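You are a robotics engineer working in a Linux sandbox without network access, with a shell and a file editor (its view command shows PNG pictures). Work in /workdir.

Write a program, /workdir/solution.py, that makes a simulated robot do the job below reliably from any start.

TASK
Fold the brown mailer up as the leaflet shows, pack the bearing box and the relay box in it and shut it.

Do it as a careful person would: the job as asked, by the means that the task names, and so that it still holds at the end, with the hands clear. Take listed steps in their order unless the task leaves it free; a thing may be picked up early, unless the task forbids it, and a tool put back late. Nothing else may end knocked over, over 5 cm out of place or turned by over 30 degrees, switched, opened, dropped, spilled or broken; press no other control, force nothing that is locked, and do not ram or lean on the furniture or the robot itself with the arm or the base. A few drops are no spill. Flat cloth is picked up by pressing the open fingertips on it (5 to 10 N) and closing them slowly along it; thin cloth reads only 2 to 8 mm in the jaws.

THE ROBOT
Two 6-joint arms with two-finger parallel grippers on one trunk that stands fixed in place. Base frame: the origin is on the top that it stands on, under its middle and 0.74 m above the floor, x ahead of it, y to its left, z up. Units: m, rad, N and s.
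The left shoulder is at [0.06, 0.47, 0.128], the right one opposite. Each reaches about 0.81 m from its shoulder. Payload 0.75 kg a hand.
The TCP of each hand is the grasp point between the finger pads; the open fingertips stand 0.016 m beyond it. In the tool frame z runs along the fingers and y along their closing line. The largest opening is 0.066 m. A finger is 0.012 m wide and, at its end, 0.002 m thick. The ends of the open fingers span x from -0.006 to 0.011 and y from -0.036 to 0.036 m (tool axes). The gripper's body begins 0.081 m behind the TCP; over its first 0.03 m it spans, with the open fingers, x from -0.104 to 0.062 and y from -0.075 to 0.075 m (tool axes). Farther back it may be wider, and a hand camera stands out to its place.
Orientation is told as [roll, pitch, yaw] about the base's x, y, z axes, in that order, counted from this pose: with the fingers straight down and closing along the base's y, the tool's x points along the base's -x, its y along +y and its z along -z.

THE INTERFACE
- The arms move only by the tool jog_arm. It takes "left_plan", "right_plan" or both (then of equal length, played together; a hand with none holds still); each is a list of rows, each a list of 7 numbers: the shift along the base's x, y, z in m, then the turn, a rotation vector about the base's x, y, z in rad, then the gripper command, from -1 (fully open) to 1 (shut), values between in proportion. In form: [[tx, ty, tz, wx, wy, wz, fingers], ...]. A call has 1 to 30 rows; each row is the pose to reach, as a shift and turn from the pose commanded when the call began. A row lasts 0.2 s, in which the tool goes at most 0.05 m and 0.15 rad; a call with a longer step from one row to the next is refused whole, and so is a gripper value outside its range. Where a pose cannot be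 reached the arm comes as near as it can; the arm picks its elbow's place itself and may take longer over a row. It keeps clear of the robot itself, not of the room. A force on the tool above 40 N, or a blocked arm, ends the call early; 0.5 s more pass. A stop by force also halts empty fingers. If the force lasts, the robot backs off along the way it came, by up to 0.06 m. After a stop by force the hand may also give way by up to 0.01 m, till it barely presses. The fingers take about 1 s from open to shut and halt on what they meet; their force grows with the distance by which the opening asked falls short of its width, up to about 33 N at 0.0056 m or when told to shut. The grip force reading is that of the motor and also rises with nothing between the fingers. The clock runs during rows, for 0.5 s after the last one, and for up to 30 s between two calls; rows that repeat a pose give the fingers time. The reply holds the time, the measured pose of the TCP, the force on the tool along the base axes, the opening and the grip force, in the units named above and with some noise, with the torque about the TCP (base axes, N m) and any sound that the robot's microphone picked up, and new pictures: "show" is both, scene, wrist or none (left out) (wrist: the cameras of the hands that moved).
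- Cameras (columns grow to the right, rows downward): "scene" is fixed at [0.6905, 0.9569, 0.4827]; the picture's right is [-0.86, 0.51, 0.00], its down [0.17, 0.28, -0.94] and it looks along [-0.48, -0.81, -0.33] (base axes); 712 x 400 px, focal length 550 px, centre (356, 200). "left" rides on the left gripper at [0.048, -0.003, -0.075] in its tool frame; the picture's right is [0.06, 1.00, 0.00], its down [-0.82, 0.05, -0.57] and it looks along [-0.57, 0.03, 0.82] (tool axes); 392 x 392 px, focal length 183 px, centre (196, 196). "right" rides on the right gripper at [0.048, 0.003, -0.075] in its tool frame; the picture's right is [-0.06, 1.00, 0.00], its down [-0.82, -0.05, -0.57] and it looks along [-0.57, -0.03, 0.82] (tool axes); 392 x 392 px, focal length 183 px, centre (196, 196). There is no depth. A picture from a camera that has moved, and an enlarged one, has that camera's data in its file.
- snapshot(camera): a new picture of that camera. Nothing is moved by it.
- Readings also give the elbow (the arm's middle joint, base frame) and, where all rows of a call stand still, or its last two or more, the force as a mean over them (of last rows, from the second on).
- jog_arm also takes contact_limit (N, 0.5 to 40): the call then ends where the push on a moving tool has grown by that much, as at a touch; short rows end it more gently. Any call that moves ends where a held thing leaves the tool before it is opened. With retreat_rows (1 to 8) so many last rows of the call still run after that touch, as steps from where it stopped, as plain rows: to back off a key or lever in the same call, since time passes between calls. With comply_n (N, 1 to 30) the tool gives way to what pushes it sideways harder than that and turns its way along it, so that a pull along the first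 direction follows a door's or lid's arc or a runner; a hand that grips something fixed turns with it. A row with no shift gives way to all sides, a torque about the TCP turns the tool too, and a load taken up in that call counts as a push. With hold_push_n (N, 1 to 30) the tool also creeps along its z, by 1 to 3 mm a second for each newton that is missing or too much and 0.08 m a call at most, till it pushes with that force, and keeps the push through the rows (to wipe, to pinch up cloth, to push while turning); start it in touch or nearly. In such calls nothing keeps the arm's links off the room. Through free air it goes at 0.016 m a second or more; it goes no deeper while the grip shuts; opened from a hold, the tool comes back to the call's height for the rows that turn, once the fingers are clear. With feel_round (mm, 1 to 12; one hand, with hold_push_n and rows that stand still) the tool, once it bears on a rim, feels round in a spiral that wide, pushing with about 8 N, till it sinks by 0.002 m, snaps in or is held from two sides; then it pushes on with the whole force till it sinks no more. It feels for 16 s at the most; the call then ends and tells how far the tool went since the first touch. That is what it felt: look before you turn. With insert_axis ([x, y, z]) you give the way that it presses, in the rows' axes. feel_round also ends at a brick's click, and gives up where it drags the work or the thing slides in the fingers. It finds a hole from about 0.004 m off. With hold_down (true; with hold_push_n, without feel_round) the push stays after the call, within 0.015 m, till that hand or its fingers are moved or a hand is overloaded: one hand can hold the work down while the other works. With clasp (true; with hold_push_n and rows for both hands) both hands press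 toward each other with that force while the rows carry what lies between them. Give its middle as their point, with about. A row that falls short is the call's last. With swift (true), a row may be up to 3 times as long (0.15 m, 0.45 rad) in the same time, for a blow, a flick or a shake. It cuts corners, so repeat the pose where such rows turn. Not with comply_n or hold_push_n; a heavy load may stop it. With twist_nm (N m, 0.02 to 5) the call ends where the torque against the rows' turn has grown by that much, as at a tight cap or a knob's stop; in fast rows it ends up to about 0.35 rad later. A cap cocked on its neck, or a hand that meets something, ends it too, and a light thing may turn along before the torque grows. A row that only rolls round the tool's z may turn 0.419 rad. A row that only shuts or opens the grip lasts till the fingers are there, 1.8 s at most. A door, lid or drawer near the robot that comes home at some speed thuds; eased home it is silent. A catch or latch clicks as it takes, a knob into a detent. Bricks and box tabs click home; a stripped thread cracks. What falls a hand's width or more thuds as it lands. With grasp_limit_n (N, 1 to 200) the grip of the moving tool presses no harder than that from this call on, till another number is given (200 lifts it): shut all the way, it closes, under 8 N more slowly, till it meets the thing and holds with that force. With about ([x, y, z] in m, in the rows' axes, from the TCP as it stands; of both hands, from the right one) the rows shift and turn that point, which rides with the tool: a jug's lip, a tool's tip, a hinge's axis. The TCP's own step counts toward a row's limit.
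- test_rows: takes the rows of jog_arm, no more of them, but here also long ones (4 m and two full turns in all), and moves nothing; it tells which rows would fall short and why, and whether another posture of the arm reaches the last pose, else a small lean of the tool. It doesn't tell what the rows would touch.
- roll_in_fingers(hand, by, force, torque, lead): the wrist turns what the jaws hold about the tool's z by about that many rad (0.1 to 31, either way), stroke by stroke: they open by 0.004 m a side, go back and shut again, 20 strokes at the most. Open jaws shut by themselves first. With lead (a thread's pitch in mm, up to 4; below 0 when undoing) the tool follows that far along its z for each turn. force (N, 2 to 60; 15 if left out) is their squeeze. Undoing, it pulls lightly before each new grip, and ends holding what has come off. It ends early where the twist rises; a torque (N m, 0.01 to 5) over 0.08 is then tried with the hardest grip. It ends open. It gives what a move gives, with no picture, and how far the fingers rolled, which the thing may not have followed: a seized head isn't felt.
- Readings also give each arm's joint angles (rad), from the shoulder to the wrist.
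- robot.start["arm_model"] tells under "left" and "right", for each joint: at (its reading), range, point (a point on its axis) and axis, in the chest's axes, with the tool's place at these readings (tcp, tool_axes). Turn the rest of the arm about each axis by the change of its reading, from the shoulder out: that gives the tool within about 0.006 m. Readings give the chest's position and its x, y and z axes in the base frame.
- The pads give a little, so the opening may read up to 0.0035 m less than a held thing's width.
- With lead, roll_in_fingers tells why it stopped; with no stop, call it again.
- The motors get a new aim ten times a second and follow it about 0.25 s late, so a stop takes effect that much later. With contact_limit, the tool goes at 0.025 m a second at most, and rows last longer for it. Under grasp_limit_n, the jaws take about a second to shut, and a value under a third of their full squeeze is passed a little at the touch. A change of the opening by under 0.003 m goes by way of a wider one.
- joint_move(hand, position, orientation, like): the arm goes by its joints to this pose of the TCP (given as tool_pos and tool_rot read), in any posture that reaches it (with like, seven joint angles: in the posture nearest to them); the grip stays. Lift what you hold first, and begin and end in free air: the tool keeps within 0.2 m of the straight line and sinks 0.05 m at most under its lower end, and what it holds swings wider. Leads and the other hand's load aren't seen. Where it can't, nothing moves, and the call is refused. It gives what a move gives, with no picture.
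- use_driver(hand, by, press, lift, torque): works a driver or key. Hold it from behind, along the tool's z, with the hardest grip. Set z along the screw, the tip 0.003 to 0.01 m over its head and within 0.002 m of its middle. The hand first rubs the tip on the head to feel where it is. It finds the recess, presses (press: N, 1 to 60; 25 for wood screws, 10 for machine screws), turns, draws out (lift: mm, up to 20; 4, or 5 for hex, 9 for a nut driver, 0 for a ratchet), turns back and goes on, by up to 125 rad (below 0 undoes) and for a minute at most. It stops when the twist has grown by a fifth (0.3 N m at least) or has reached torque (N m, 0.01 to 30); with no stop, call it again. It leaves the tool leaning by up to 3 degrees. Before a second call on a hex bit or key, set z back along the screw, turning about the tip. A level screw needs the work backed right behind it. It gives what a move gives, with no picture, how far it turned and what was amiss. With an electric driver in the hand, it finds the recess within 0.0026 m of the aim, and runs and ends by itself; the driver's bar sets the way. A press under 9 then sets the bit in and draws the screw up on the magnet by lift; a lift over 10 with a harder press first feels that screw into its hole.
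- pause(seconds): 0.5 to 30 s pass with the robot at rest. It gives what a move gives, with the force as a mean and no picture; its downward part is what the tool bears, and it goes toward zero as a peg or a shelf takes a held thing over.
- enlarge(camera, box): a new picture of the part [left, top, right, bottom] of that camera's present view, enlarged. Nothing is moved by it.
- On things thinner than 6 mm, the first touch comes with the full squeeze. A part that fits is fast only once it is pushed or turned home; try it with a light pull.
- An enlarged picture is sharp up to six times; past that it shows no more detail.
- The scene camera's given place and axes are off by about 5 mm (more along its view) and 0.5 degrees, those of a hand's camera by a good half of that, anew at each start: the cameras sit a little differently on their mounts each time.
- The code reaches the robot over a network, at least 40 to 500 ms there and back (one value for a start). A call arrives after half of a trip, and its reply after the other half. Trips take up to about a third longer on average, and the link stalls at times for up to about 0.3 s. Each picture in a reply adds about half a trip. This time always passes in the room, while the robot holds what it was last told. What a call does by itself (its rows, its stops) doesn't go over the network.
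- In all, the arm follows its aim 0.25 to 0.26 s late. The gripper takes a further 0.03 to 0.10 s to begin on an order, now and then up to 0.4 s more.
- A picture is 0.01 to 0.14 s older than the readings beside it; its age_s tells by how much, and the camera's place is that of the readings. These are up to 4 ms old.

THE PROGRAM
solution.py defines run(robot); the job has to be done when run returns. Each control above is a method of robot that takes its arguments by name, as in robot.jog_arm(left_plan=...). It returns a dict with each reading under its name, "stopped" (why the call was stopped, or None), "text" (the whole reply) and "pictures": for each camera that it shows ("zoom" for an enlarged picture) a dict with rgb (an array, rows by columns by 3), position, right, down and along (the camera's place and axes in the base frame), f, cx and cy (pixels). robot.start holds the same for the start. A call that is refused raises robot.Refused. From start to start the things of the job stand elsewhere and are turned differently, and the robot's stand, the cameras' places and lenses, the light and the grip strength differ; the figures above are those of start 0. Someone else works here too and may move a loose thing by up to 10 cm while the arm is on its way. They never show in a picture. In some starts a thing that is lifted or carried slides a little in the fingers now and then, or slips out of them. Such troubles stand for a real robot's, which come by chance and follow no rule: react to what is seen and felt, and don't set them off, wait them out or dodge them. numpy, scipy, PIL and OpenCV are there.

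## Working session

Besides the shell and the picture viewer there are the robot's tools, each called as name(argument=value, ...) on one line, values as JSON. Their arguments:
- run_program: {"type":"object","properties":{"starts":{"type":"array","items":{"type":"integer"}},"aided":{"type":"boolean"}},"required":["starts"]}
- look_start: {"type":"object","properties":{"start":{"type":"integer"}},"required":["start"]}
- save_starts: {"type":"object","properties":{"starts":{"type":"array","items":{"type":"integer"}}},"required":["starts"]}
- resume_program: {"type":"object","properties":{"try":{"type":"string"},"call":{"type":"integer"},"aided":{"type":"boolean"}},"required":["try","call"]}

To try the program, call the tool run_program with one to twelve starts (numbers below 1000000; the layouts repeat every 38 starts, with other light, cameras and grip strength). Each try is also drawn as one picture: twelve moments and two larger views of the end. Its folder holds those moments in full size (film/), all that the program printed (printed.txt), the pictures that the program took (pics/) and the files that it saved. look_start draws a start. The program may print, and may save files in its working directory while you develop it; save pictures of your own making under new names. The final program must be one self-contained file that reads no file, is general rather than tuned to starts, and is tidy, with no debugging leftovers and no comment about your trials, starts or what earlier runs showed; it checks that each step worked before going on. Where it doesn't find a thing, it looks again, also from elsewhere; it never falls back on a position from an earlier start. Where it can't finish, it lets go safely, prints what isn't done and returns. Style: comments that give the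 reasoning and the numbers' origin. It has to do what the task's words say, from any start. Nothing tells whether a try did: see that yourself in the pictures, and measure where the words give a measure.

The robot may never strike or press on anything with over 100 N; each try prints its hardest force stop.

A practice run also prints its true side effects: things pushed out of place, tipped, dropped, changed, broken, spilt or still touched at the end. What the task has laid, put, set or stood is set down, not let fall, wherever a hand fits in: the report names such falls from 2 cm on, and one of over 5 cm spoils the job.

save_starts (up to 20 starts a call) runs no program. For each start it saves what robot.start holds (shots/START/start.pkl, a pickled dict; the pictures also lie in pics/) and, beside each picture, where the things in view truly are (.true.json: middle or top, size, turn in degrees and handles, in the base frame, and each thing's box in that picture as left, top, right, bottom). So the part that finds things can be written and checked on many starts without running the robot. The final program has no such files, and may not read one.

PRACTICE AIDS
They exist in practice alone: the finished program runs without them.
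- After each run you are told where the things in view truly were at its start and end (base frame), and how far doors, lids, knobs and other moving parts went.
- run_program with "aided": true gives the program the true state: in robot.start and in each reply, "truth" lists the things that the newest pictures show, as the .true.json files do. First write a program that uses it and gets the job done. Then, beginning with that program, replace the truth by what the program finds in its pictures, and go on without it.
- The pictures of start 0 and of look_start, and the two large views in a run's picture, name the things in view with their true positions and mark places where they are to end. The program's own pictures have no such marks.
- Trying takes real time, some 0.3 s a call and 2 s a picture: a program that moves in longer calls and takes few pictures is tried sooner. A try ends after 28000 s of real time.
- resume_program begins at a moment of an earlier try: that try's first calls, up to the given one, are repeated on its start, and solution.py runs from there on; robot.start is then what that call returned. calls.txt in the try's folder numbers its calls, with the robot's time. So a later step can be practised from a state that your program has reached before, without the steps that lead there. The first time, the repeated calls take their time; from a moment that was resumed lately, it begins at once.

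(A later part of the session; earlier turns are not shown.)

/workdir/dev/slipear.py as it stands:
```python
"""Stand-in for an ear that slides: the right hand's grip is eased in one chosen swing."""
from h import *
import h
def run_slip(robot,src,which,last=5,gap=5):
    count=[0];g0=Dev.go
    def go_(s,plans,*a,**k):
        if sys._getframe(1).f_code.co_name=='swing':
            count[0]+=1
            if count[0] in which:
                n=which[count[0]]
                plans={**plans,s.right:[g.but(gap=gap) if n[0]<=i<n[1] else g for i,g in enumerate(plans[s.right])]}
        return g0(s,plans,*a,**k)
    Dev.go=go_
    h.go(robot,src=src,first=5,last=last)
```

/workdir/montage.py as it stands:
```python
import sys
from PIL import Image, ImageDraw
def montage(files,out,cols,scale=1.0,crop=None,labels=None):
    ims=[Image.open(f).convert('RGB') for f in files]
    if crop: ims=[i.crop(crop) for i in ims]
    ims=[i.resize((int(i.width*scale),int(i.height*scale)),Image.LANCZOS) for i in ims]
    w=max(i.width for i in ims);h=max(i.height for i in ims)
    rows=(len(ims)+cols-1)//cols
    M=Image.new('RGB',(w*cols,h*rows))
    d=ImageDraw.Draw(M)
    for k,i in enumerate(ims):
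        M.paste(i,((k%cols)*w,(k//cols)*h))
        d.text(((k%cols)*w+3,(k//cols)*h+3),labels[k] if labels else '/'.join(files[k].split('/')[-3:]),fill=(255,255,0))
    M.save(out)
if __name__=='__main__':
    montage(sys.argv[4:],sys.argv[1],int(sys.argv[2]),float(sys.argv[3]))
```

```bash
cd /workdir && sed -n 410,862p src/p4_job.py
```

```text
        self.go({arm: [at(a, 0) for a in np.linspace(155, 90, 10)] + [at(90, 30), at(90, 30, 90)]})

    def raise_back(self):
        """Raise back wall and lid by the right ear, and leave the right hand clamping it.

        The flap lies under the mast, so the left hand first pulls the blank out by
        its front wall, and brings it back while the lid rises.
        """
        puller, lifter = self.left, self.right
        self.look(self.arms)
        for _ in range(3):
            swung = self.pull_out(puller, lifter) and self.lift_by_ear(puller, lifter)
            eased = self.here(puller, push=NO_PUSH)
            self.go({puller: [eased.but(gap=36), eased.by(x=20, z=50, gap=36)]})
            if swung and self.look([puller], {"back": (30, 90, 96), "lid": (-24, 0, 12)})["back"] > 82:
                return
            eased = self.here(lifter, push=NO_PUSH)
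            self.go({lifter: [eased, eased.but(gap=24), eased.by(y=-15, z=60, gap=24)]})
            self.look(self.arms, {"back": (0, 27 if swung else 0, 66), "lid": (-24, 0, 24)})
        raise Failed("the back wall is not up")

    def pull_out(self, puller, watcher):
        """Pull the blank forward by its front wall; True if the flap is then clear of the mast."""
        wall, far = self.mailer.angles["front"], on_table(CLEAR_OF_MAST, 0, 90)
        self.go({puller: front_grip(wall, 30, 45, 85, 28)}, trim=0.7)
        self.go({puller: [front_grip(wall, gap, 45, 34, 28) for gap in (30, 0)]}, dwell=2)
        self.go({puller: self.moved(puller, puller.goal.by(z=1), far),
                 watcher: self.moved(watcher, HOME.but(y=50), far)}, 50, dwell=1)
        self.mailer.frame = far
        # A lid that has leant on the mast sinks as it leaves it.
        self.look([watcher], {"back": (0, 0, 60)} if self.mailer.angles["back"] > 3 else {}, move=False)
        return self.mailer.frame[0, 3] > CLEAR_OF_MAST - 12

    def lift_by_ear(self, puller, lifter):
        """Swing the back wall up and bring the blank home; False if the lid stayed behind."""
        def swing(start, end):
            plans = {puller: [], lifter: []}
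            for angle in np.linspace(start, end, int((end - start) / 1.5) + 1)[1:]:
                x = max(self.safe_x - 10, np.interp(angle, [30, 45, 80], [CLEAR_OF_MAST, 290, 170]))
                force = 4 * sin(angle + 35)     # the crease's 140 N mm on the ear's lever
                goals = {lifter: ear_grip(angle, 0, push=(0, -force, 0)),
                         puller: front_grip(88, 0, 45, 34, 28, push=(0, force, -3))}
                for arm, goal in goals.items():
                    plans[arm].append(self.moved(arm, goal, on_table(x, 0, 90)))
            self.go(plans)
            return x

        angle = max(0, self.mailer.angles["back"])
        self.go({lifter: [Goal(120, 70, 100, 90, 5, 15, 30), ear_grip(angle, 30, 45)]}, trim=0.7)
        self.go({lifter: [ear_grip(angle, 30), ear_grip(angle, 0)]}, dwell=2)
        if angle < 20:
            swing(angle, 30)
            angle = 30
            # If the ear has slid in the fingers, the flap would be run against the mast's foot.
            seen, agreement = recognise([self.scene_view()], self.mailer, {"back": (0, 27, 39)}, False)
            if agreement > 0.38 and seen.angles["back"] < 17:
                return False
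        x = swing(angle, 90)
        self.mailer.frame = on_table(*((x, 0) + (puller.actual - puller.aim)[:2, 3]), 90)
        self.go({lifter: ear_grip(92, 0, push=(0, -3, -15)), puller: self.here(puller, push=(0, 3, -3))}, 25)
        self.go({lifter: self.here(lifter, push=(0, 0, -15)), puller: self.here(puller, push=NO_PUSH)})
        return True

    def raise_side(self, arm):
        """Lift the side flap by its raised edge until the outer wall stands; it sinks back to 50."""
        outer, inner = "outer" + arm.mark, "inner" + arm.mark
        for _ in range(3):
            panel = inverse(self.mailer.frame) @ self.mailer.panel_frames()[NAMES.index(inner)]
            edge = carry(panel, (217.5 * arm.side, 0, 0))
            x, z, lean, depth = abs(edge[0]) - 93.3, edge[2] - HALF_CARD, 14, min(13, edge[2] - 5)
            radius, first = np.hypot(x, z), np.degrees(np.arctan2(z, x))

            def at(angle, shorter, push=0):
                return Goal(93.3 + (radius - shorter) * cos(angle) + HALF_CARD - depth * sin(lean), -5,
                            HALF_CARD + (radius - shorter) * sin(angle) - depth * cos(lean),
                            90, lean, max(-22, -angle / 2), 40, 1, (-push * cos(angle), 0, 0))

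            self.go({arm: [Goal(190, -5, 100, 60, gap=40), at(first, 0).by(x=12, z=30)]}, trim=0.7)
            self.go({arm: at(first, 0).by(x=12)})
            # The flap's two creases give under the push, which shortens it by 7 mm.
            arc = [at(angle, min(7, (angle - first) / 2.5), 2) for angle in np.linspace(first, 105, 11)]
            self.go({arm: arc}, 40, dwell=15)
            self.go({arm: [at(angle, 5) for angle in (95, 85, 75, 65)] + [at(60, -30)]})
            if self.look([arm], {outer: (0, 51, 72), inner: (0, 21, 51)})[outer] > 35:
                return
        raise Failed("a side wall would not come up")

    def ease_back(self):
        """Let the clamped back wall out to 86 degrees: past 90 its corner blocks the wall's top."""
        arm = self.right
        for _ in range(4):
            excess = np.clip(self.mailer.angles["back"] - 86, -7, 7)
            if abs(excess) < 2:
                return
            goal = self.here(arm, push=(0, 0, -8))
            x, y, z = carry(hinge(np.array([0, 54, HALF_CARD]), -X_AXIS * np.radians(excess)), goal.place)
            self.go({arm: goal.but(y=y, z=z, back=goal.back + excess)}, 10, dwell=2)
            self.look([self.left], {"back": (78, 87, 96)})

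    def roll_side(self, arm):
        """Roll the inner wall over the ears and lock it; each of its two tabs clicks when it is home."""
        wall = [name + arm.mark for name in ("outer", "top", "inner", "front ear", "back ear")]
        # Unlocked, all three creases spring back to about half.
        sprung = dict(zip(wall, ((36, 52, 93), (39, 51, 93), (39, 51, 99))))
        clicks = self.clicks
        for attempt in range(4):
            self.check_hold()
            squeezed = self.roll_over(arm) and self.lock_tabs(arm)
            self.go({arm: self.here(arm, push=NO_PUSH, gap=26)})
            self.go({arm: [arm.goal, Goal(88, 3, 85, 90, 0, -15, 26)]}, grasp_limit_n=200)
            self.mailer = self.mailer.folded(dict.fromkeys(wall, 90))
            if self.look([arm], sprung if self.clicks < clicks + 2 else {})[wall[0]] > 85 and squeezed:
                self.mailer = self.mailer.folded(dict.fromkeys(wall, 90))
                self.seat_tabs(arm)
                if self.clicks >= clicks + 2 or attempt > 1:
                    self.look([arm])
                    return
        raise Failed("the tabs of a side wall are not in their slots")

    def roll_over(self, arm):
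        """One finger bends the inner wall down inside the ears, the other keeps the outer wall up."""
        def at(x, z, lean, gap=32):
            return Goal(x, 10, z, 90, lean, -15, gap, -1)

        if self.mailer.angles["top" + arm.mark] < 30:
            self.go({arm: [at(170, 135, 15), at(180, 125, 20), at(175, 78, 20)]}, trim=0.6)
            self.go({arm: [at(150, 75, 25), at(100, 75, 28)]}, 50)
        else:
            # Once rolled and sprung back, the wall lies low: the outer finger has to pick it up.
            self.go({arm: [at(150, 130, 15), at(135, 105, 28, 52), at(125, 72, 36, 52)]}, trim=0.6)
            self.go({arm: [at(x, z, 38, 52) for x, z in ((85, 70), (68, 77), (58, 79))]}, 30)
        # Pressing near the fold takes so much force that the wall levers the ears into its own way.
        self.go({arm: [at(71, 74, 33), at(68, 64, 20), at(66, 54, 8), at(66, 45, 0)]}, 20, dwell=1)
        # A finger that is still at the walls' height has jammed the inner wall on an ear.
        return self.here(arm).z < 56 and self.go({arm: [at(68, 33, 0, 30), at(71, 14, -4, 30)]}, 30, dwell=1)

    def lock_tabs(self, arm):
        """Squeeze the double wall, which brings the tabs over their slots, and slide them home."""
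        squeeze = Goal(90, 10, 17, 90, 0, -15, 0)
        for lean in (-4, -7, -7):
            # The tabs ride over the floor, so the inner wall and its finger have to rise by 3 mm.
            self.go({arm: [Goal(71, 10, 13, 90, lean, -15, 26 - lean, -1),
                           Goal(84, 10, 18, 90, 0, -15, 13, -1)]}, 15, dwell=2)
            self.go({arm: squeeze}, dwell=4)
            if arm.width < 12:      # three layers of card
                self.go({arm: squeeze.but(z=9, push=(0, 0, -12))}, 10, dwell=4, grasp_limit_n=8)
                return True
        return False

    def seat_tabs(self, arm):
        """Press the wall's top level, which drives the tabs fully home."""
        flat = Goal(88, -25, 63, 0, 0, -15, 0)
        self.go({arm: flat.by(x=30, z=45)})
        self.press({arm: flat}, (0, 0, -20))
        self.lift([arm], 20)
        self.stand_back([arm])

    def left_side(self):
        """The right hand still clamps the back ear, which holds both the back wall and the tray."""
        self.ease_back()
        self.raise_side(self.left)
        self.look([self.left], {"back": (78, 87, 96)}, move=False)
        self.ease_back()
        self.roll_side(self.left)

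    def right_side(self):
        """The finished left wall now keeps the back wall up, and the left hand holds the tray by it."""
        arm = self.right
        self.hold(self.left)
        eased = self.here(arm, push=NO_PUSH)
        self.go({arm: [eased, eased.but(gap=20), eased.by(y=-25, z=60, gap=20)]})
        self.look([arm], {"back": (72, 84, 93)})
        self.raise_side(arm)
        self.roll_side(arm)
        self.let_go(self.left)

    def hold(self, arm):
        """Hold the tray by a wall's top, leaning well out of the lid's way.

        The second finger hangs outside the wall, so the first cannot slide into the wing's way.
        """
        goal = WALL_TOP
        self.go({arm: goal.by(x=30, z=45, out=30)})
        for _ in range(3):
            self.press({arm: goal}, (-4.5, 0, -21))
            # If the second finger has landed on the top, the first stands 8 mm too high.
            excess = self.here(arm).z - goal.z
            if -7 < excess < 4:
                break
            goal = goal.by(x=np.sign(excess) * 2.5)
        self.holder = arm

    def check_hold(self):
        """Set the holding finger down anew if the tray has slid from under it, or has swung round."""
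        arm = self.holder
        if arm and not (85 < self.here(arm).x < 97 and self.lies_straight(2)):
            self.let_go(arm)
            self.square_tray()
            self.hold(arm)
            self.look([self.other(arm)])

    def let_go(self, arm):
        self.holder = None
        self.lift([arm], 20)
        self.stand_back([arm])

    def lies_straight(self, slack):
        """A tray can only be set straight once both side walls stand; till then any pose has to do."""
        error = (self.mailer.frame[:2, 3] - (self.safe_x, 0)) * (1, 0.6)
        return (abs(yaw_of(self.mailer.frame) - 90) < 6 * slack and norm(error) < 12 * slack
                or self.mailer.angles["outer-"] < 75)

    def square_tray(self, slack=1):
        """Drag the tray straight with a fingertip on each side wall."""
        target, grip = on_table(self.safe_x, 0, 90), Goal(89.5, -8, 63, 90, 25, gap=0)
        self.look(self.arms)
        for _ in range(3):
            if self.lies_straight(slack):
                return
            self.go({arm: grip.by(x=30, z=45) for arm in self.arms})
            frames = [part_way(self.mailer.frame, target, share) for share in np.linspace(0, 1, 5)]
            self.drag({arm: [arm.goal_of(arm.pose_of(grip, frame), BENCH, gap=0, finger=0)
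                             for frame in frames] for arm in self.arms}, (-3, 0, -10), target)
            self.look(self.arms)

    # ---- the lid

    def on_lid(self, slope, x, up, inward, **more):
        """A goal that lies up the lid from its hinge and inward of its middle layer."""
        back = self.mailer.angles["back"]
        return Goal(x, 54 + 59 * cos(back) - up * cos(slope) - inward * sin(slope),
                    HALF_CARD + 59 * sin(back) + up * sin(slope) - inward * cos(slope), **more)

    def fold_wing(self, arm):
        """A wing only enters the tray if it stands at 90 or more, so it is pinched flat on the lid."""
        name = "wing" + arm.mark
        self.hold(self.other(arm))
        self.look([arm])
        for _ in range(5):
            self.check_hold()
            if self.mailer.angles[name] < 35:
                self.crease_wing(arm, self.mailer.angles[name])
                likely = 54
            else:
                likely = 96 if self.pinch_wing(arm) else 66
            lid = self.mailer.angles["lid"]
            angles = self.look([arm], {"lid": (lid - 15, lid, lid + 15), name: (-9, likely, 111)})
            if angles[name] > 88 and likely > 90:
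                return
        raise Failed("a lid wing does not stand square")

    def crease_wing(self, arm, angle):
        """Swing the wing to 100 degrees; at the 50 that stay, the jaws span wing and lid."""
        slope, lean = self.mailer.lid_slope, 28

        def at(a, gap, above=0):
            reach = 32 + above * sin(lean)
            axes = Rotation.from_euler("XZY", [90 - slope, -a, lean], True).as_matrix()
            return self.on_lid(slope, 82.3 + reach * cos(a), 70 + above * cos(lean), reach * sin(a),
                               gap=gap, **leaning(axes))

        self.go({arm: [at(angle, 36, 45).by(x=40, y=-30), at(angle, 36, 45)]}, trim=0.7)
        self.go({arm: [at(angle, 36), at(angle, 0)]}, dwell=2)
        self.go({arm: [at(a, 0) for a in np.linspace(angle, 100, 11)]}, dwell=12)
        self.go({arm: [at(a, 0) for a in range(90, 49, -10)] + [at(50, 24), at(50, 24, 50)]})

    def pinch_wing(self, arm):
        """One finger sweeps the wing over while the other passes behind the lid; True if pinched flat."""
        slope = self.mailer.lid_slope

        def at(x, out, gap=42, inward=-5):
            return self.on_lid(slope, x, 70, inward, out=out, back=slope - 90, gap=gap, finger=-1)

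        # At more than 40 degrees the hand would line up with the forearm, where the wrist flips.
        self.go({arm: [Goal(160, 20, 130, out=10, gap=44), at(135, 12)]}, trim=0.7)
        self.go({arm: [at(110, 20), at(85, 30), at(62, 37, 36), at(48, 40, 26)]}, 25)
        self.go({arm: at(50, 40, 0, 1.5)}, dwell=8)
        flat = arm.width < 12       # two layers of card and the wedge between them
        self.go({arm: [at(52, 40), at(85, 30), at(135, 12), Goal(160, 30, 130, out=10, gap=44)]}, 75)
        return flat

    def fold_wings(self):
        self.fold_wing(self.right)
        self.let_go(self.left)
        self.look(self.arms)
        self.fold_wing(self.left)

    def fold_flap(self):
        """Leave the flap at only about 50 degrees: its spring is what keeps the lid shut."""
        arm = self.left
        for _ in range(3):
            self.check_hold()
            start, angle = self.mailer.lid_slope, self.mailer.angles["flap"]

            def at(a, gap, reach=36):
                slope = start + 0.15 * (a - angle)
                return self.on_lid(slope, 35, 105 + reach * cos(a), reach * sin(a),
                                   out=25, back=slope - a - 90, gap=gap)

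            self.go({arm: [at(angle, 36, 80).by(x=120, y=-30), at(angle, 36, 80)]}, trim=0.7)
            self.go({arm: [at(angle, 36), at(angle, 0)]}, dwell=2)
            self.go({arm: [at(a, 0) for a in np.linspace(angle, 110, 12)]}, dwell=20)
            self.go({arm: [at(a, 0) for a in range(100, 59, -10)]
                     + [at(60, 24), at(60, 24, 80), at(60, 24, 80).by(x=130, y=-20)]})
            lid = self.mailer.angles["lid"]
            if self.look([arm], {"lid": (lid - 21, lid, lid + 21), "flap": (-9, 57, 81)})["flap"] > 42:
                return
        raise Failed("the tuck flap is not folded")

    def lower_lid(self):
        """Bring the lid down so that the wings enter; held there, it stays half shut."""
        arm = self.left

        def at(slope, inward=-4, push=0):
            return self.on_lid(slope, 25, 93, inward, out=15, back=np.interp(slope, [40, 100], [0, 12]),
                               gap=0, push=(0, -push * sin(slope), -push * cos(slope)))

        for _ in range(3):
            self.check_hold()
            start = self.mailer.lid_slope
            self.go({arm: [at(start, -30).by(x=125), at(start, -26)]}, trim=0.7)
            for end in (65, 55, 15):    # the wings' edges pass the walls' tops between 65 and 55 degrees
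                self.go({arm: [at(slope, push=1.5) for slope in np.linspace(start, end, 6)]}, 40)
                start = end
                if self.here(arm).y > arm.goal.y + 11:
                    break       # a wing rests on a wall
            else:
                self.wait(10)
            self.go({arm: [at(start + 15), at(start + 35), at(start + 40, -20)]}, 50)
            self.go({arm: arm.goal.by(x=110)})
            self.look([arm], {"back": (81, 90, 93), "lid": (-9, 45, 75), "flap": (30, 51, 81)})
            if self.mailer.lid_slope < 56:
                return
        raise Failed("a wing does not enter the tray")

    def tuck(self):
        """The front fingertip bends the flap in behind the wall, the rear one takes over on the lid.

        The flap's edge passes the front wall when the lid is 30 degrees open, and
        has to be bent to over 100 degrees by then.
        """
        arm = self.left

        def on_flap(slope, angle, above=0, push=0):
            return self.on_lid(slope, 25, 105 + 32 * cos(angle) + (2 + above) * sin(angle),
                               32 * sin(angle) - (2 + above) * cos(angle), out=12, back=-38, gap=42, finger=1,
                               push=(0, push * sin(angle - slope), -push * cos(angle - slope)))

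        def on_top(slope, back, gap, push):
            return self.on_lid(slope, 25, 74, -2, out=12, back=back, gap=gap, finger=-1, push=(0, 0, -push))

        for most, slip in ((114, 11.5), (116, 13), (118, 15), (122, 20)):
            self.check_hold()
            slope, angle = self.mailer.lid_slope, self.mailer.angles["flap"]
            self.go({arm: [on_flap(slope, angle, 40).by(x=110), on_flap(slope, angle, 30),
                           on_flap(slope, angle, 12)]}, trim=0.7)
            self.go({arm: [on_flap(slope + (37 - slope) * share ** 0.5, angle + (most - angle) * share,
                                   push=4 * share) for share in np.linspace(0, 1, 6)]
                     + [on_flap(s, most - (37 - s) / 2, push=3.3) for s in (30, 21)]}, 20, dwell=1)
            # The push takes the finger 7 mm past its goal; if it is more, the tray gave way, not the flap.
            if self.here(arm).y < arm.goal.y + slip:
                self.go({arm: [on_top(20, -36, 46, 2), on_top(19, -30, 60, 2)]}, 10, dwell=2)
                self.go({arm: [on_top(18, 0, 60, 2), on_top(10, 8, 40, 3), on_top(0, 8, 40, 8)]},
                        20, dwell=15)
                self.lift([arm], 90)
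            else:
                self.go({arm: [on_flap(30, 90, 10), on_flap(slope, angle, 30)]}, 40)
                self.go({arm: arm.goal.by(x=110)})
            self.look([arm], {"front": (81, 84, 93), "back": (81, 84, 93), "lid": (-9, 96, 102),
                              "flap": (-9, 84, 99)}, wary=True)
            if self.mailer.lid_slope < 22:
                self.mailer = self.mailer.folded({"flap": 84})      # out of sight now
                self.let_go(self.right)
                return
        raise Failed("the flap is not tucked in")

    def press_shut(self):
        """Press the lid home, then stand front and back wall upright, which tightens the flap."""
        self.square_tray(2)
        for force in (10, 13):
            if self.mailer.lid_slope > 0:
                on_lid = Goal(20, -15, 61, 90, 28, gap=0)
                self.go({self.left: on_lid.but(z=115)}, trim=0.7)
                self.press({self.left: on_lid}, (0, 0, -2 * force))
                self.lift([self.left])
            self.squeeze_walls(force)
            angles = self.look(self.arms, {"front": (81, 90, 93), "back": (81, 87, 93), "lid": (30, 93, 102)})
            if self.mailer.lid_slope < 2.5 and min(angles["front"], angles["back"]) > 85:
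                return
        if self.mailer.lid_slope > 4:
            raise Failed("the lid does not stay shut")

    def squeeze_walls(self, force):
        """Push on front and back wall along one line, so that the mailer neither slides nor turns."""
        ways = {self.right: 1, self.left: -1}
        # The leaning fingers touch about 6 mm outward of their tips.
        touch = {self.right: Goal(-6, -60, 45, 90, 28, -30, 0), self.left: Goal(-6, 65, 45, 0, 28, 5, 0)}

        def both(*stages):
            return {arm: [goal.by(y=-ways[arm] * off, z=up, push=(0, ways[arm] * push, 0))
                          for off, up, push in stages] for arm, goal in touch.items()}

        ramp = [(0, 0, force * share) for share in np.linspace(0, 1, 7)]
        self.go(both((18, 55, 0)), trim=0.7)
        self.go(both((18, 0, 0)), trim=0.5)
        self.go(both(*ramp), 25, dwell=15)
        self.go(both(*ramp[::-1], (20, 0, 0)), 25)
        self.go(both((20, 55, 0)))

    def withdraw(self):
        """Let go of everything and take the hands up and away."""
        self.stops = 0
        eased = {arm: self.here(arm, BENCH, push=NO_PUSH) for arm in self.arms}
        self.go({arm: [goal, goal.but(gap=min(OPEN, arm.width + 20))] for arm, goal in eased.items()},
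                frame=BENCH, grasp_limit_n=200)
        self.go({arm: [arm.goal.but(z=max(arm.goal.z, 130)), HOME.by(x=20, z=40)] for arm in self.arms},
                frame=BENCH)

    def steps(self):
        return [
            ("find the blank", self.calibrate),
            ("bring it between the arms", self.fetch_blank),
            ("fold the front wall", self.fold_front),
            ("fold the left ears", lambda: self.fold_ears(self.left)),
            ("fold the right ears", lambda: self.fold_ears(self.right)),
            ("raise the back wall", self.raise_back),
            ("roll the left side wall", self.left_side),
            ("roll the right side wall", self.right_side),
            ("set the tray straight", self.square_tray),
            ("pack the boxes", self.pack),
            ("fold the wings", self.fold_wings),
            ("fold the tuck flap", self.fold_flap),
            ("lower the lid", self.lower_lid),
            ("tuck the flap in", self.tuck),
            ("press the mailer shut", self.press_shut),
        ]


def run(robot):
    job = Job(robot)
    steps = job.steps()
    try:
        while steps:
            job.stops = 0
            steps[0][1]()
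            steps.pop(0)
        print("The mailer is folded, packed and shut.")
    except Exception as trouble:    # whatever went wrong, the hands must still let go
        print("Stopped: %s. Not done: %s." % (trouble, "; ".join(name for name, _ in steps)))
    try:
        job.withdraw()
    except robot.Refused as trouble:
        print("The hands could not be taken away: %s" % trouble)
```

```bash
cd /workdir && ls; ls tries 2>/dev/null | tail -15; ls dev; cat mk.sh; cat mks.sh
```

```text
__pycache__
dev
mk.sh
mks.sh
montage.py
ortho.py
pics
runs
shots
show.sh
solution.py
src
src_067
src_074
start0
__pycache__
blank.py
cal1.py
cal2.py
dry.py
ed.py
fmax.py
fn1.py
fw.py
h.py
ident.py
ident2.py
ident3.py
ident4.py
inside.py
job.py
job_old.py
k1.py
kin.py
lay.py
lay2.py
mid.py
pin.py
probe1.py
pst.py
scan.py
slipear.py
sol.py
sol_069.py
sol_075.py
sol_076.py
sol_081.py
sol_089.py
tl.py
vi.py
vl.py
cd /workdir; cat src/p[1-4]*.py > dev/sol.py; python3 -m py_compile dev/sol.py
cat > /workdir/solution.py <<F
import sys; sys.path.insert(0,'/workdir/dev')
from h import *
def run(robot): go(robot,$1)
F
cd /workdir; cat src/p[1-4]*.py > dev/sol.py; python3 -m py_compile dev/sol.py
cat > /workdir/solution.py <<F
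import sys; sys.path.insert(0,'/workdir/dev')
from slipear import *
def run(robot): run_slip(robot,$1)
F
```

```bash
cd /workdir && cat dev/h.py; cat dev/slipear.py; cat dev/inside.py; cat dev/ed.py; ls runs | tail -15; ls runs/089_start3818 | head; df -h . | tail -1
```

```text
import sys,pickle,glob,time,traceback
import sol
from sol import *
np.set_printoptions(precision=1,suppress=True,linewidth=200)
TN={'front wall':'front','back wall':'back','lid':'lid','tuck flap':'flap'}
for a,b in(('right','+'),('left','-')):
    for c,d in(('front ear','front ear'),('back ear','back ear'),('lid wing','wing'),('outer wall','outer'),('wall top','top'),('inner wall','inner')): TN[a+' '+c]=d+b
def sh(k): return k.replace('ront ','').replace('ack e','e')
class Dev(Job):
    cheat=False;holder=None
    def __init__(s,robot):
        s.n=0;s.tang={};s.things={};s.shown={};s.Mt=None;s.pics={};s.note(robot.start);s.Ms=s.Mt;super().__init__(robot)
    def __getstate__(s): return {k:v for k,v in s.__dict__.items() if k not in('robot','r')}
    def note(s,r):
        if 'truth' not in r: return
        s.fresh=[]
        for t in r['truth']:
            n=t['name'].replace('brown mailer ','')
            if n in TN: s.tang[TN[n]]=t['now'];s.fresh.append(TN[n])
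            else: s.things[n]=t
            if n=='brown mailer': s.Mt=on_table(t['centre'][0]*1e3,t['centre'][1]*1e3,t['yaw']);s.tilt=t.get('tilt')
    def call(s,c,**k):
        r=super().call(c,**k);s.n+=1;s.note(r)
        extra=[l for l in r['text'].split('\n') if not l.startswith(('left_','right_','chest','time_s','stops so far','hardest')) and 'joints allow' not in l] if c in('jog_arm','pause') else []
        st=[f for f in traceback.extract_stack() if f.filename.endswith('sol.py') and f.name not in('go','play','call','<lambda>')]
        w='/'.join('%s:%d'%(f.name,f.lineno) for f in st[-2:])
        if extra and not re.search('click, click|lock_tabs.*left the tool',w+str(extra)): s.k=getattr(s,'k',0)+1;s.k<9 and print('  !!',s.n,w,[e[:90] for e in extra])
        if c in('jog_arm','pause'):
            s.t=r['time_s'];F=s.mailer.frame;o=[]
            for a in s.arms:
                if a.name+'_plan' in k:
                    p=a.goal_of(a.actual,F).place;q=a.goal_of(a.aim,F).place
                    o.append('%s%s e%s F%s w%.0f'%(a.mark,p.round().astype(int),(p-q).round().astype(int),(np.array(r[a.name+'_force'])@F[:3,:3]*[a.side,1,1]).round().astype(int),a.width))
                    if a.joints[1]<-.27: print('  posture',s.n,w,a.joints[1].round(2))
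            ch=' '.join('%s=%.0f'%(sh(n),v) for n,v in s.tang.items() if abs(v-s.shown.get(n,0))>=1.5 and not s.shown.update({n:v}))
            if s.Mt is not None:
                D=inverse(s.Ms)@s.Mt
                if norm(D[:2,3])>1.9 or abs(yaw_of(D))>1.1 or s.tilt: ch+=' dM(%.0f %.0f %.0f) t%s'%(*D[:2,3],yaw_of(D),s.tilt);s.Ms=s.Mt
            print(s.n,w,*o,'|',ch,*['!!']*len(extra),file=LOG)
        else: s.pics[k['camera']]=list(r['pictures'].values())[0]
        return r
    def hand_view(s,arm):
        v=super().hand_view(arm);v.src=(s.pics[arm.name],v.camera,v.tone,s.other(arm).hulls()[:1]);return v
    def scene_view(s,m=None):
        v=super().scene_view(m);v.src=(s.pics['scene'],v.camera,v.tone,s.left.hulls()+s.right.hulls());return v
def go(robot,src=None,first=0,last=99,cheat=False,fn=None):
    global LOG
    sys.stdout=open('out.txt','w',buffering=1);LOG=open('log.txt','w',buffering=1)
    if src:
        import os
        c=[pickle.load(open(f,'rb')) for f in glob.glob('/workdir/runs/%s/state_%02d_*'%(src,first-1))]
        j=min(c,key=lambda j:norm(j.left.reading[:3,3]-np.array(robot.start['left_tool_pos'])*1e3)+norm(j.right.reading[:3,3]-np.array(robot.start['right_tool_pos'])*1e3)+abs(j.t-robot.start['time_s']))
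        j.robot=robot;j.note(robot.start)
        for a in j.arms: a.read(robot.start)
    else: j=Dev(robot)
    m0,f0=sol.recognise,sol.find_item
    def match(views,guess,expected,*a):
        t=time.process_time();m,q=m0(views,guess,expected,*a);t=time.process_time()-t
        pickle.dump(dict(views=[v.src for v in views],guess=guess,expected=expected,args=a,Mt=j.Mt,tang=dict(j.tang),est=m,D=getattr(j,'D',None)),open('look_%03d.pkl'%j.n,'wb'))
        o='look %d q%.2f %.0fs M(%.0f %.0f %.0f) '%(j.n,q,t,*m.frame[:2,3],yaw_of(m.frame))+' '.join('%s=%.0f'%(sh(n),m.angles[n]) for n in expected)
        if j.Mt is not None:
            D=inverse(j.D@j.Mt)@m.frame
            o+=' err(%.1f %.1f %.1f) '%(*D[:2,3],yaw_of(D))+' '.join('%s:%.0f/%.0f'%(sh(n),m.angles[n],v) for n,v in j.tang.items() if abs(v-m.angles[n])>3.5)
            if cheat:
                if norm(D[:2,3])>2.5 or abs(yaw_of(D))>1.3: m=Mailer(j.D@j.Mt,m.angles)
                m=m.folded({n:(v if abs(v)>1 else 0) for n,v in j.tang.items()});q=1
        print(o,file=LOG);return m,q
    def find_item(view,item,zone,*a):
        r=f0(view,item,zone,*a);t=j.things.get(item.name)
        pickle.dump(dict(view=view.src,item=item,args=a,true=t),open('item_%03d.pkl'%j.n,'wb'))
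        print('item',j.n,item.name[:5],r and 'm%.1f %s %.0f'%r,t and r and 'err %s %.0f'%(r.place-j.D[:2,3]-np.array(t['centre'][:2])*1e3,wrap(r.yaw-t['yaw'],90)),t and t['centre'],t and t.get('tilt') or '',file=LOG)
        return r
    sol.recognise=match;sol.find_item=find_item
    if fn: return fn(j)
    for i,(name,f) in enumerate(j.steps()):
        if not first<=i<=last: continue
        print('==',i,name,file=LOG)
        j.stops=0
        try: f()
        except Exception as e:
            print('FAILED',i,name,j.n,repr(e))
            if not isinstance(e,Failed): traceback.print_exc(file=sys.stdout)
            j.scene_view();return
        if i==0 and j.Mt is not None:
            j.D=pose(np.eye(3),j.mailer.frame[:3,3]-j.Mt[:3,3]);print('cal',j.D[:2,3],'%.1f'%wrap(yaw_of(j.mailer.frame)-yaw_of(j.Mt)),*[x for a in j.arms for x in((a.offsets*1e3).round().astype(int),a.mount[:3,3])])
        j.wait(.5);pickle.dump(j,open('state_%02d_%d.pkl'%(i,j.n),'wb'));print('ok%d@%d'%(i,j.n),end=' ',flush=True)
    if last>50: j.withdraw()
    j.scene_view();print('DONE t=%.0f'%j.t)
"""Stand-in for an ear that slides: the right hand's grip is eased in one chosen swing."""
from h import *
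import h
def run_slip(robot,src,which,last=5,gap=5):
    count=[0];g0=Dev.go
    def go_(s,plans,*a,**k):
        if sys._getframe(1).f_code.co_name=='swing':
            count[0]+=1
            if count[0] in which:
                n=which[count[0]]
                plans={**plans,s.right:[g.but(gap=gap) if n[0]<=i<n[1] else g for i,g in enumerate(plans[s.right])]}
        return g0(s,plans,*a,**k)
    Dev.go=go_
    h.go(robot,src=src,first=5,last=last)
"""For each try: the last hand-camera picture that shows both a blue and a yellow patch."""
import sys,glob,cv2,numpy as np
sys.path.insert(0,'/workdir')
from montage import montage
out=[]
for d in sorted(glob.glob('/workdir/runs/%s_start*'%sys.argv[1])):
    fs=sorted(glob.glob(d+'/pics/*_left.png')+glob.glob(d+'/pics/*_right.png'))
    fs=fs[int(len(fs)*.55):]
    best=[]
    for f in fs:
        h=cv2.cvtColor(cv2.imread(f),cv2.COLOR_BGR2HSV)
        b=((h[...,0]>100)&(h[...,0]<125)&(h[...,1]>110)&(h[...,2]>40))
        y=((h[...,0]>21)&(h[...,0]<35)&(h[...,1]>150)&(h[...,2]>110))
        best.append((min(b.sum(),y.sum()),f))
    ok=[f for s,f in best if s>60]
    out.append(ok[-1] if ok else max(best)[1])
montage(out,'/tmp/inside.png',4,1.0)
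print(out)
def sub(p,a,b,n=1):
    p='/workdir/'+p;s=open(p).read()
    assert s.count(a)>=1,(p,a[:60]); assert n==0 or s.count(a)==n,(p,a[:60],s.count(a))
    open(p,'w').write(s.replace(a,b))
def between(p,a,z,b):
    p='/workdir/'+p;s=open(p).read();i=s.index(a);k=s.index(z,i+1) if z else len(s)
    open(p,'w').write(s[:i]+b+s[k:])
P1,P2,P3,P4='src/p1_geo.py','src/p2_see.py','src/p3_move.py','src/p4_job.py'
086_start33
087_start33
088_start33
089_start3800
089_start3803
089_start3806
089_start3809
089_start3812
089_start3815
089_start3818
089_start3821
089_start3824
089_start3827
089_start3830
089_start3833
calls.txt
film
film.png
pics
printed.txt
solution.py
/dev/vda        252G   24G   58G  29% /
```

```bash
cd /workdir && sed -n 195,240p runs/089_start3818/calls.txt | cut -c1-260; echo; tail -40 runs/089_start3833/calls.txt | cut -c1-260; cat runs/089_start3833/printed.txt
```

```text
195 392.5 s snapshot
196 392.8 s enlarge
197 395.2 s jog_arm
198 398.4 s jog_arm
199 401.8 s jog_arm
200 402.0 s snapshot
201 402.4 s enlarge
202 406.7 s jog_arm
203 409.8 s jog_arm
204 414.6 s jog_arm
205 414.9 s enlarge
206 426.6 s jog_arm
207 429.3 s jog_arm
208 430.8 s jog_arm
209 432.1 s jog_arm
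210 434.0 s jog_arm
211 435.6 s jog_arm
212 435.8 s snapshot
213 436.2 s enlarge
214 439.2 s jog_arm
215 442.8 s jog_arm
216 443.0 s snapshot
217 443.4 s snapshot
218 443.8 s enlarge
219 461.3 s jog_arm
220 464.8 s jog_arm
221 468.3 s jog_arm
222 468.5 s snapshot
223 468.9 s enlarge
224 479.1 s jog_arm
225 479.5 s snapshot
226 479.8 s enlarge
227 490.6 s jog_arm
228 490.9 s snapshot
229 491.3 s enlarge
230 502.8 s jog_arm
231 505.5 s jog_arm
232 511.8 s jog_arm
233 515.0 s jog_arm
234 516.1 s jog_arm
235 518.4 s jog_arm
236 520.4 s jog_arm
237 520.6 s snapshot
238 521.0 s enlarge
239 532.0 s jog_arm
240 532.3 s snapshot

283 558.7 s jog_arm
284 560.0 s jog_arm
285 561.1 s jog_arm
286 562.4 s jog_arm
287 563.5 s jog_arm
288 565.0 s jog_arm
289 566.9 s jog_arm
290 568.0 s jog_arm
291 568.1 s snapshot
292 568.4 s enlarge
293 570.2 s jog_arm
294 573.7 s jog_arm
295 574.8 s jog_arm
296 575.0 s snapshot
297 575.2 s snapshot
298 575.5 s enlarge
299 579.2 s jog_arm
300 580.5 s jog_arm
301 581.9 s jog_arm
302 582.8 s jog_arm
303 584.5 s jog_arm
304 585.9 s jog_arm
305 589.5 s jog_arm
306 589.6 s snapshot
307 589.9 s snapshot
308 590.2 s enlarge
309 595.6 s jog_arm
310 595.8 s snapshot
311 596.8 s jog_arm
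312 597.7 s jog_arm
313 598.8 s jog_arm
314 603.5 s jog_arm
315 604.9 s jog_arm
316 606.8 s jog_arm
317 607.0 s snapshot
318 613.8 s jog_arm
319 614.0 s snapshot
320 620.6 s jog_arm
321 621.7 s jog_arm
322 625.7 s jog_arm
Stopped: the hands keep being stopped. Not done: pack the boxes; fold the wings; fold the tuck flap; lower the lid; tuck the flap in; press the mailer shut.
```

```bash
cd /workdir && cat > solution.py <<'E'
def run(robot):
    print(robot.start['text'][:1500])
    robot.enlarge(camera='scene',box=[150,60,600,330])
    robot.snapshot(camera='left');robot.snapshot(camera='right')
E
```

```text
(no output)
```

resume_program(try="089_start3818", call=206)

```text
start 3818: the program ran to its end; ended at 428 s after 3 calls; force stops 0; side effects: spares mailer front is still touched; spares mailer left back ear is still touched; picture: runs/090_start3818/film.png
truly, at the start (base frame, m): brown mailer middle [0.132, 0.017, 0.002], turned 103.0 degrees; bearing box middle [0.0, -0.206, 0.008], turned -62.0 degrees; brown mailer inside top [0.128, 0.016, 0.003], turned 103.0 degrees; relay box middle [0.006, 0.328, 0.009], turned -145.0 degrees; brown mailer front wall middle [0.213, 0.036, 0.002], turned to 0.0 degrees (shut 90.0, open 0.0); brown mailer left front ear middle [0.237, -0.075, 0.002], turned to -0.0 degrees (shut 90.0, open 0.0); brown mailer left outer wall middle [0.159, -0.103, 0.002], turned to -0.0 degrees (shut 90.0, open 0.0); brown mailer right front ear middle [0.186, 0.146, 0.002], turned to -0.0 degrees (shut 90.0, open 0.0); brown mailer left wall top middle [0.167, -0.135, 0.002], turned to 0.0 degrees (shut 90.0, open 0.0); brown mailer left inner wall middle [0.174, -0.166, 0.002], turned to 0.0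 degrees (shut 90.0, open 0.0); brown mailer right outer wall middle [0.104, 0.137, 0.002], turned to -0.0 degrees (shut 90.0, open 0.0); brown mailer back wall middle [0.05, -0.002, 0.002], turned to -0.0 degrees (shut 90.0, open 0.0); brown mailer left back ear middle [0.077, -0.112, 0.002], turned to 0.0 degrees (shut 90.0, open 0.0); brown mailer right wall top middle [0.097, 0.169, 0.002], turned to 0.0 degrees (shut 90.0, open 0.0); brown mailer right inner wall middle [0.089, 0.2, 0.002], turned to 0.0 degrees (shut 90.0, open 0.0); brown mailer right back ear middle [0.026, 0.109, 0.002], turned to 0.0 degrees (shut 90.0, open 0.0)
truly, at the end (base frame, m): brown mailer middle [0.213, 0.004, 0.002], turned 94.0 degrees; brown mailer inside top [0.209, 0.003, 0.003], turned 94.0 degrees; relay box middle [0.006, 0.328, 0.009], turned -145.0 degrees; brown mailer left back ear middle [0.166, -0.09, 0.038], turned to 87.6 degrees (shut 90.0, open 0.0); brown mailer right front ear middle [0.237, 0.094, 0.029], turned to 93.0 degrees (shut 90.0, open 0.0); brown mailer front wall middle [0.266, 0.007, 0.031], turned to 91.7 degrees (shut 90.0, open 0.0); brown mailer left lid wing middle [0.097, -0.108, 0.089], turned to 0.7 degrees (shut 90.0, open 0.0); brown mailer left outer wall middle [0.222, -0.119, 0.002], turned to 0.9 degrees (shut 90.0, open 0.0); brown mailer left front ear middle [0.249, -0.082, 0.029], turned to 94.3 degrees (shut 90.0, open 0.0); brown mailer back wall middle [0.141, -0.001, 0.025], turned to 51.2 degrees (shut 90.0, open 0.0); brown mailer left wall top middle [0.224, -0.152, 0.002], turned to 0.3 degrees (shut 90.0, open 0.0); brown mailer right outer wall middle [0.205, 0.126, 0.002], turned to 0.0 degrees (shut 90.0, open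 0.0); brown mailer right back ear middle [0.154, 0.088, 0.038], turned to 95.2 degrees (shut 90.0, open 0.0); brown mailer lid middle [0.09, -0.005, 0.089], turned to 0.5 degrees (shut 90.0, open 0.0); brown mailer left inner wall middle [0.226, -0.183, 0.01], turned to 14.5 degrees (shut 90.0, open 0.0); brown mailer right wall top middle [0.203, 0.159, 0.002], turned to 0.8 degrees (shut 90.0, open 0.0)
truly, parts that move: brown mailer front wall turns from 90 (shut) to 0 (open) degrees: 0 at the start, 0 to 148.1 on the way, 91.7 at the end; brown mailer left front ear turns from 90 (shut) to 0 (open) degrees: -0 at the start, -27.8 to 158 on the way, 94.3 at the end; brown mailer left outer wall turns from 90 (shut) to 0 (open) degrees: -0 at the start, -0.2 to 0.9 on the way, 0.9 at the end; brown mailer right front ear turns from 90 (shut) to 0 (open) degrees: -0 at the start, -27.8 to 157.2 on the way, 93 at the end; brown mailer left wall top turns from 90 (shut) to 0 (open) degrees: 0 at the start, 0 to 6 on the way, 0.3 at the end; brown mailer left inner wall turns from 90 (shut) to 0 (open) degrees: 0 at the start, 0 to 39.5 on the way, 14.5 at the end; brown mailer right outer wall turns from 90 (shut) to 0 (open) degrees: -0 at the start, -0.2 to 0.7 on the way, 0 at the end; brown mailer back wall turns from 90 (shut) to 0 (open) degrees: -0 at the start, -0 to 51.2 on the way, 51.2 at the end
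time_s: 426.6
left_tool_pos: [0.2636, 0.0513, 0.0545]
left_tool_rot: [-0.058, -0.517, -1.461]
left_force: [16.1, -4.3, 1.8]
left_moment: [0.36, 0.04, 0.12]
left_grip_width: 0.0023
left_grip_force: 32.7
left_joint angles: [1.002, 0.262, 0.0, 1.929, 0.527, 0.567, -0.871]
left_elbow: [0.133, 0.3558, 0.4019]
right_tool_pos: [0.1653, -0.0859, 0.0609]
right_tool_rot: [0.047, 0.386, 0.035]
right_force: [-3.6, -4.1, 8.9]
right_moment: [0.29, -0.27, 0.14]
right_grip_width: 0.0018
right_grip_force: 33.1
right_joint angles: [1.124, 0.339, 0.0, 1.738, 0.387, 1.23, 0.937]
right_elbow: [0.127, -0.3301, 0.391]
left joints allow a turn about the tool's z of: [2.094, -3.84]
right joints allow a turn about the tool's z of: [2.094, -4.014]
chest position: [-0.0001, 0.0001, 0.1279]
chest axes: [[1.0, 0.0, 0.0001], [0.0, 1.0, 0.0], [-0.0001, 0.0, 1.0]]
```

```bash
cd /workdir && sh mk.sh 'last=5'
```

```text
(no output)
```

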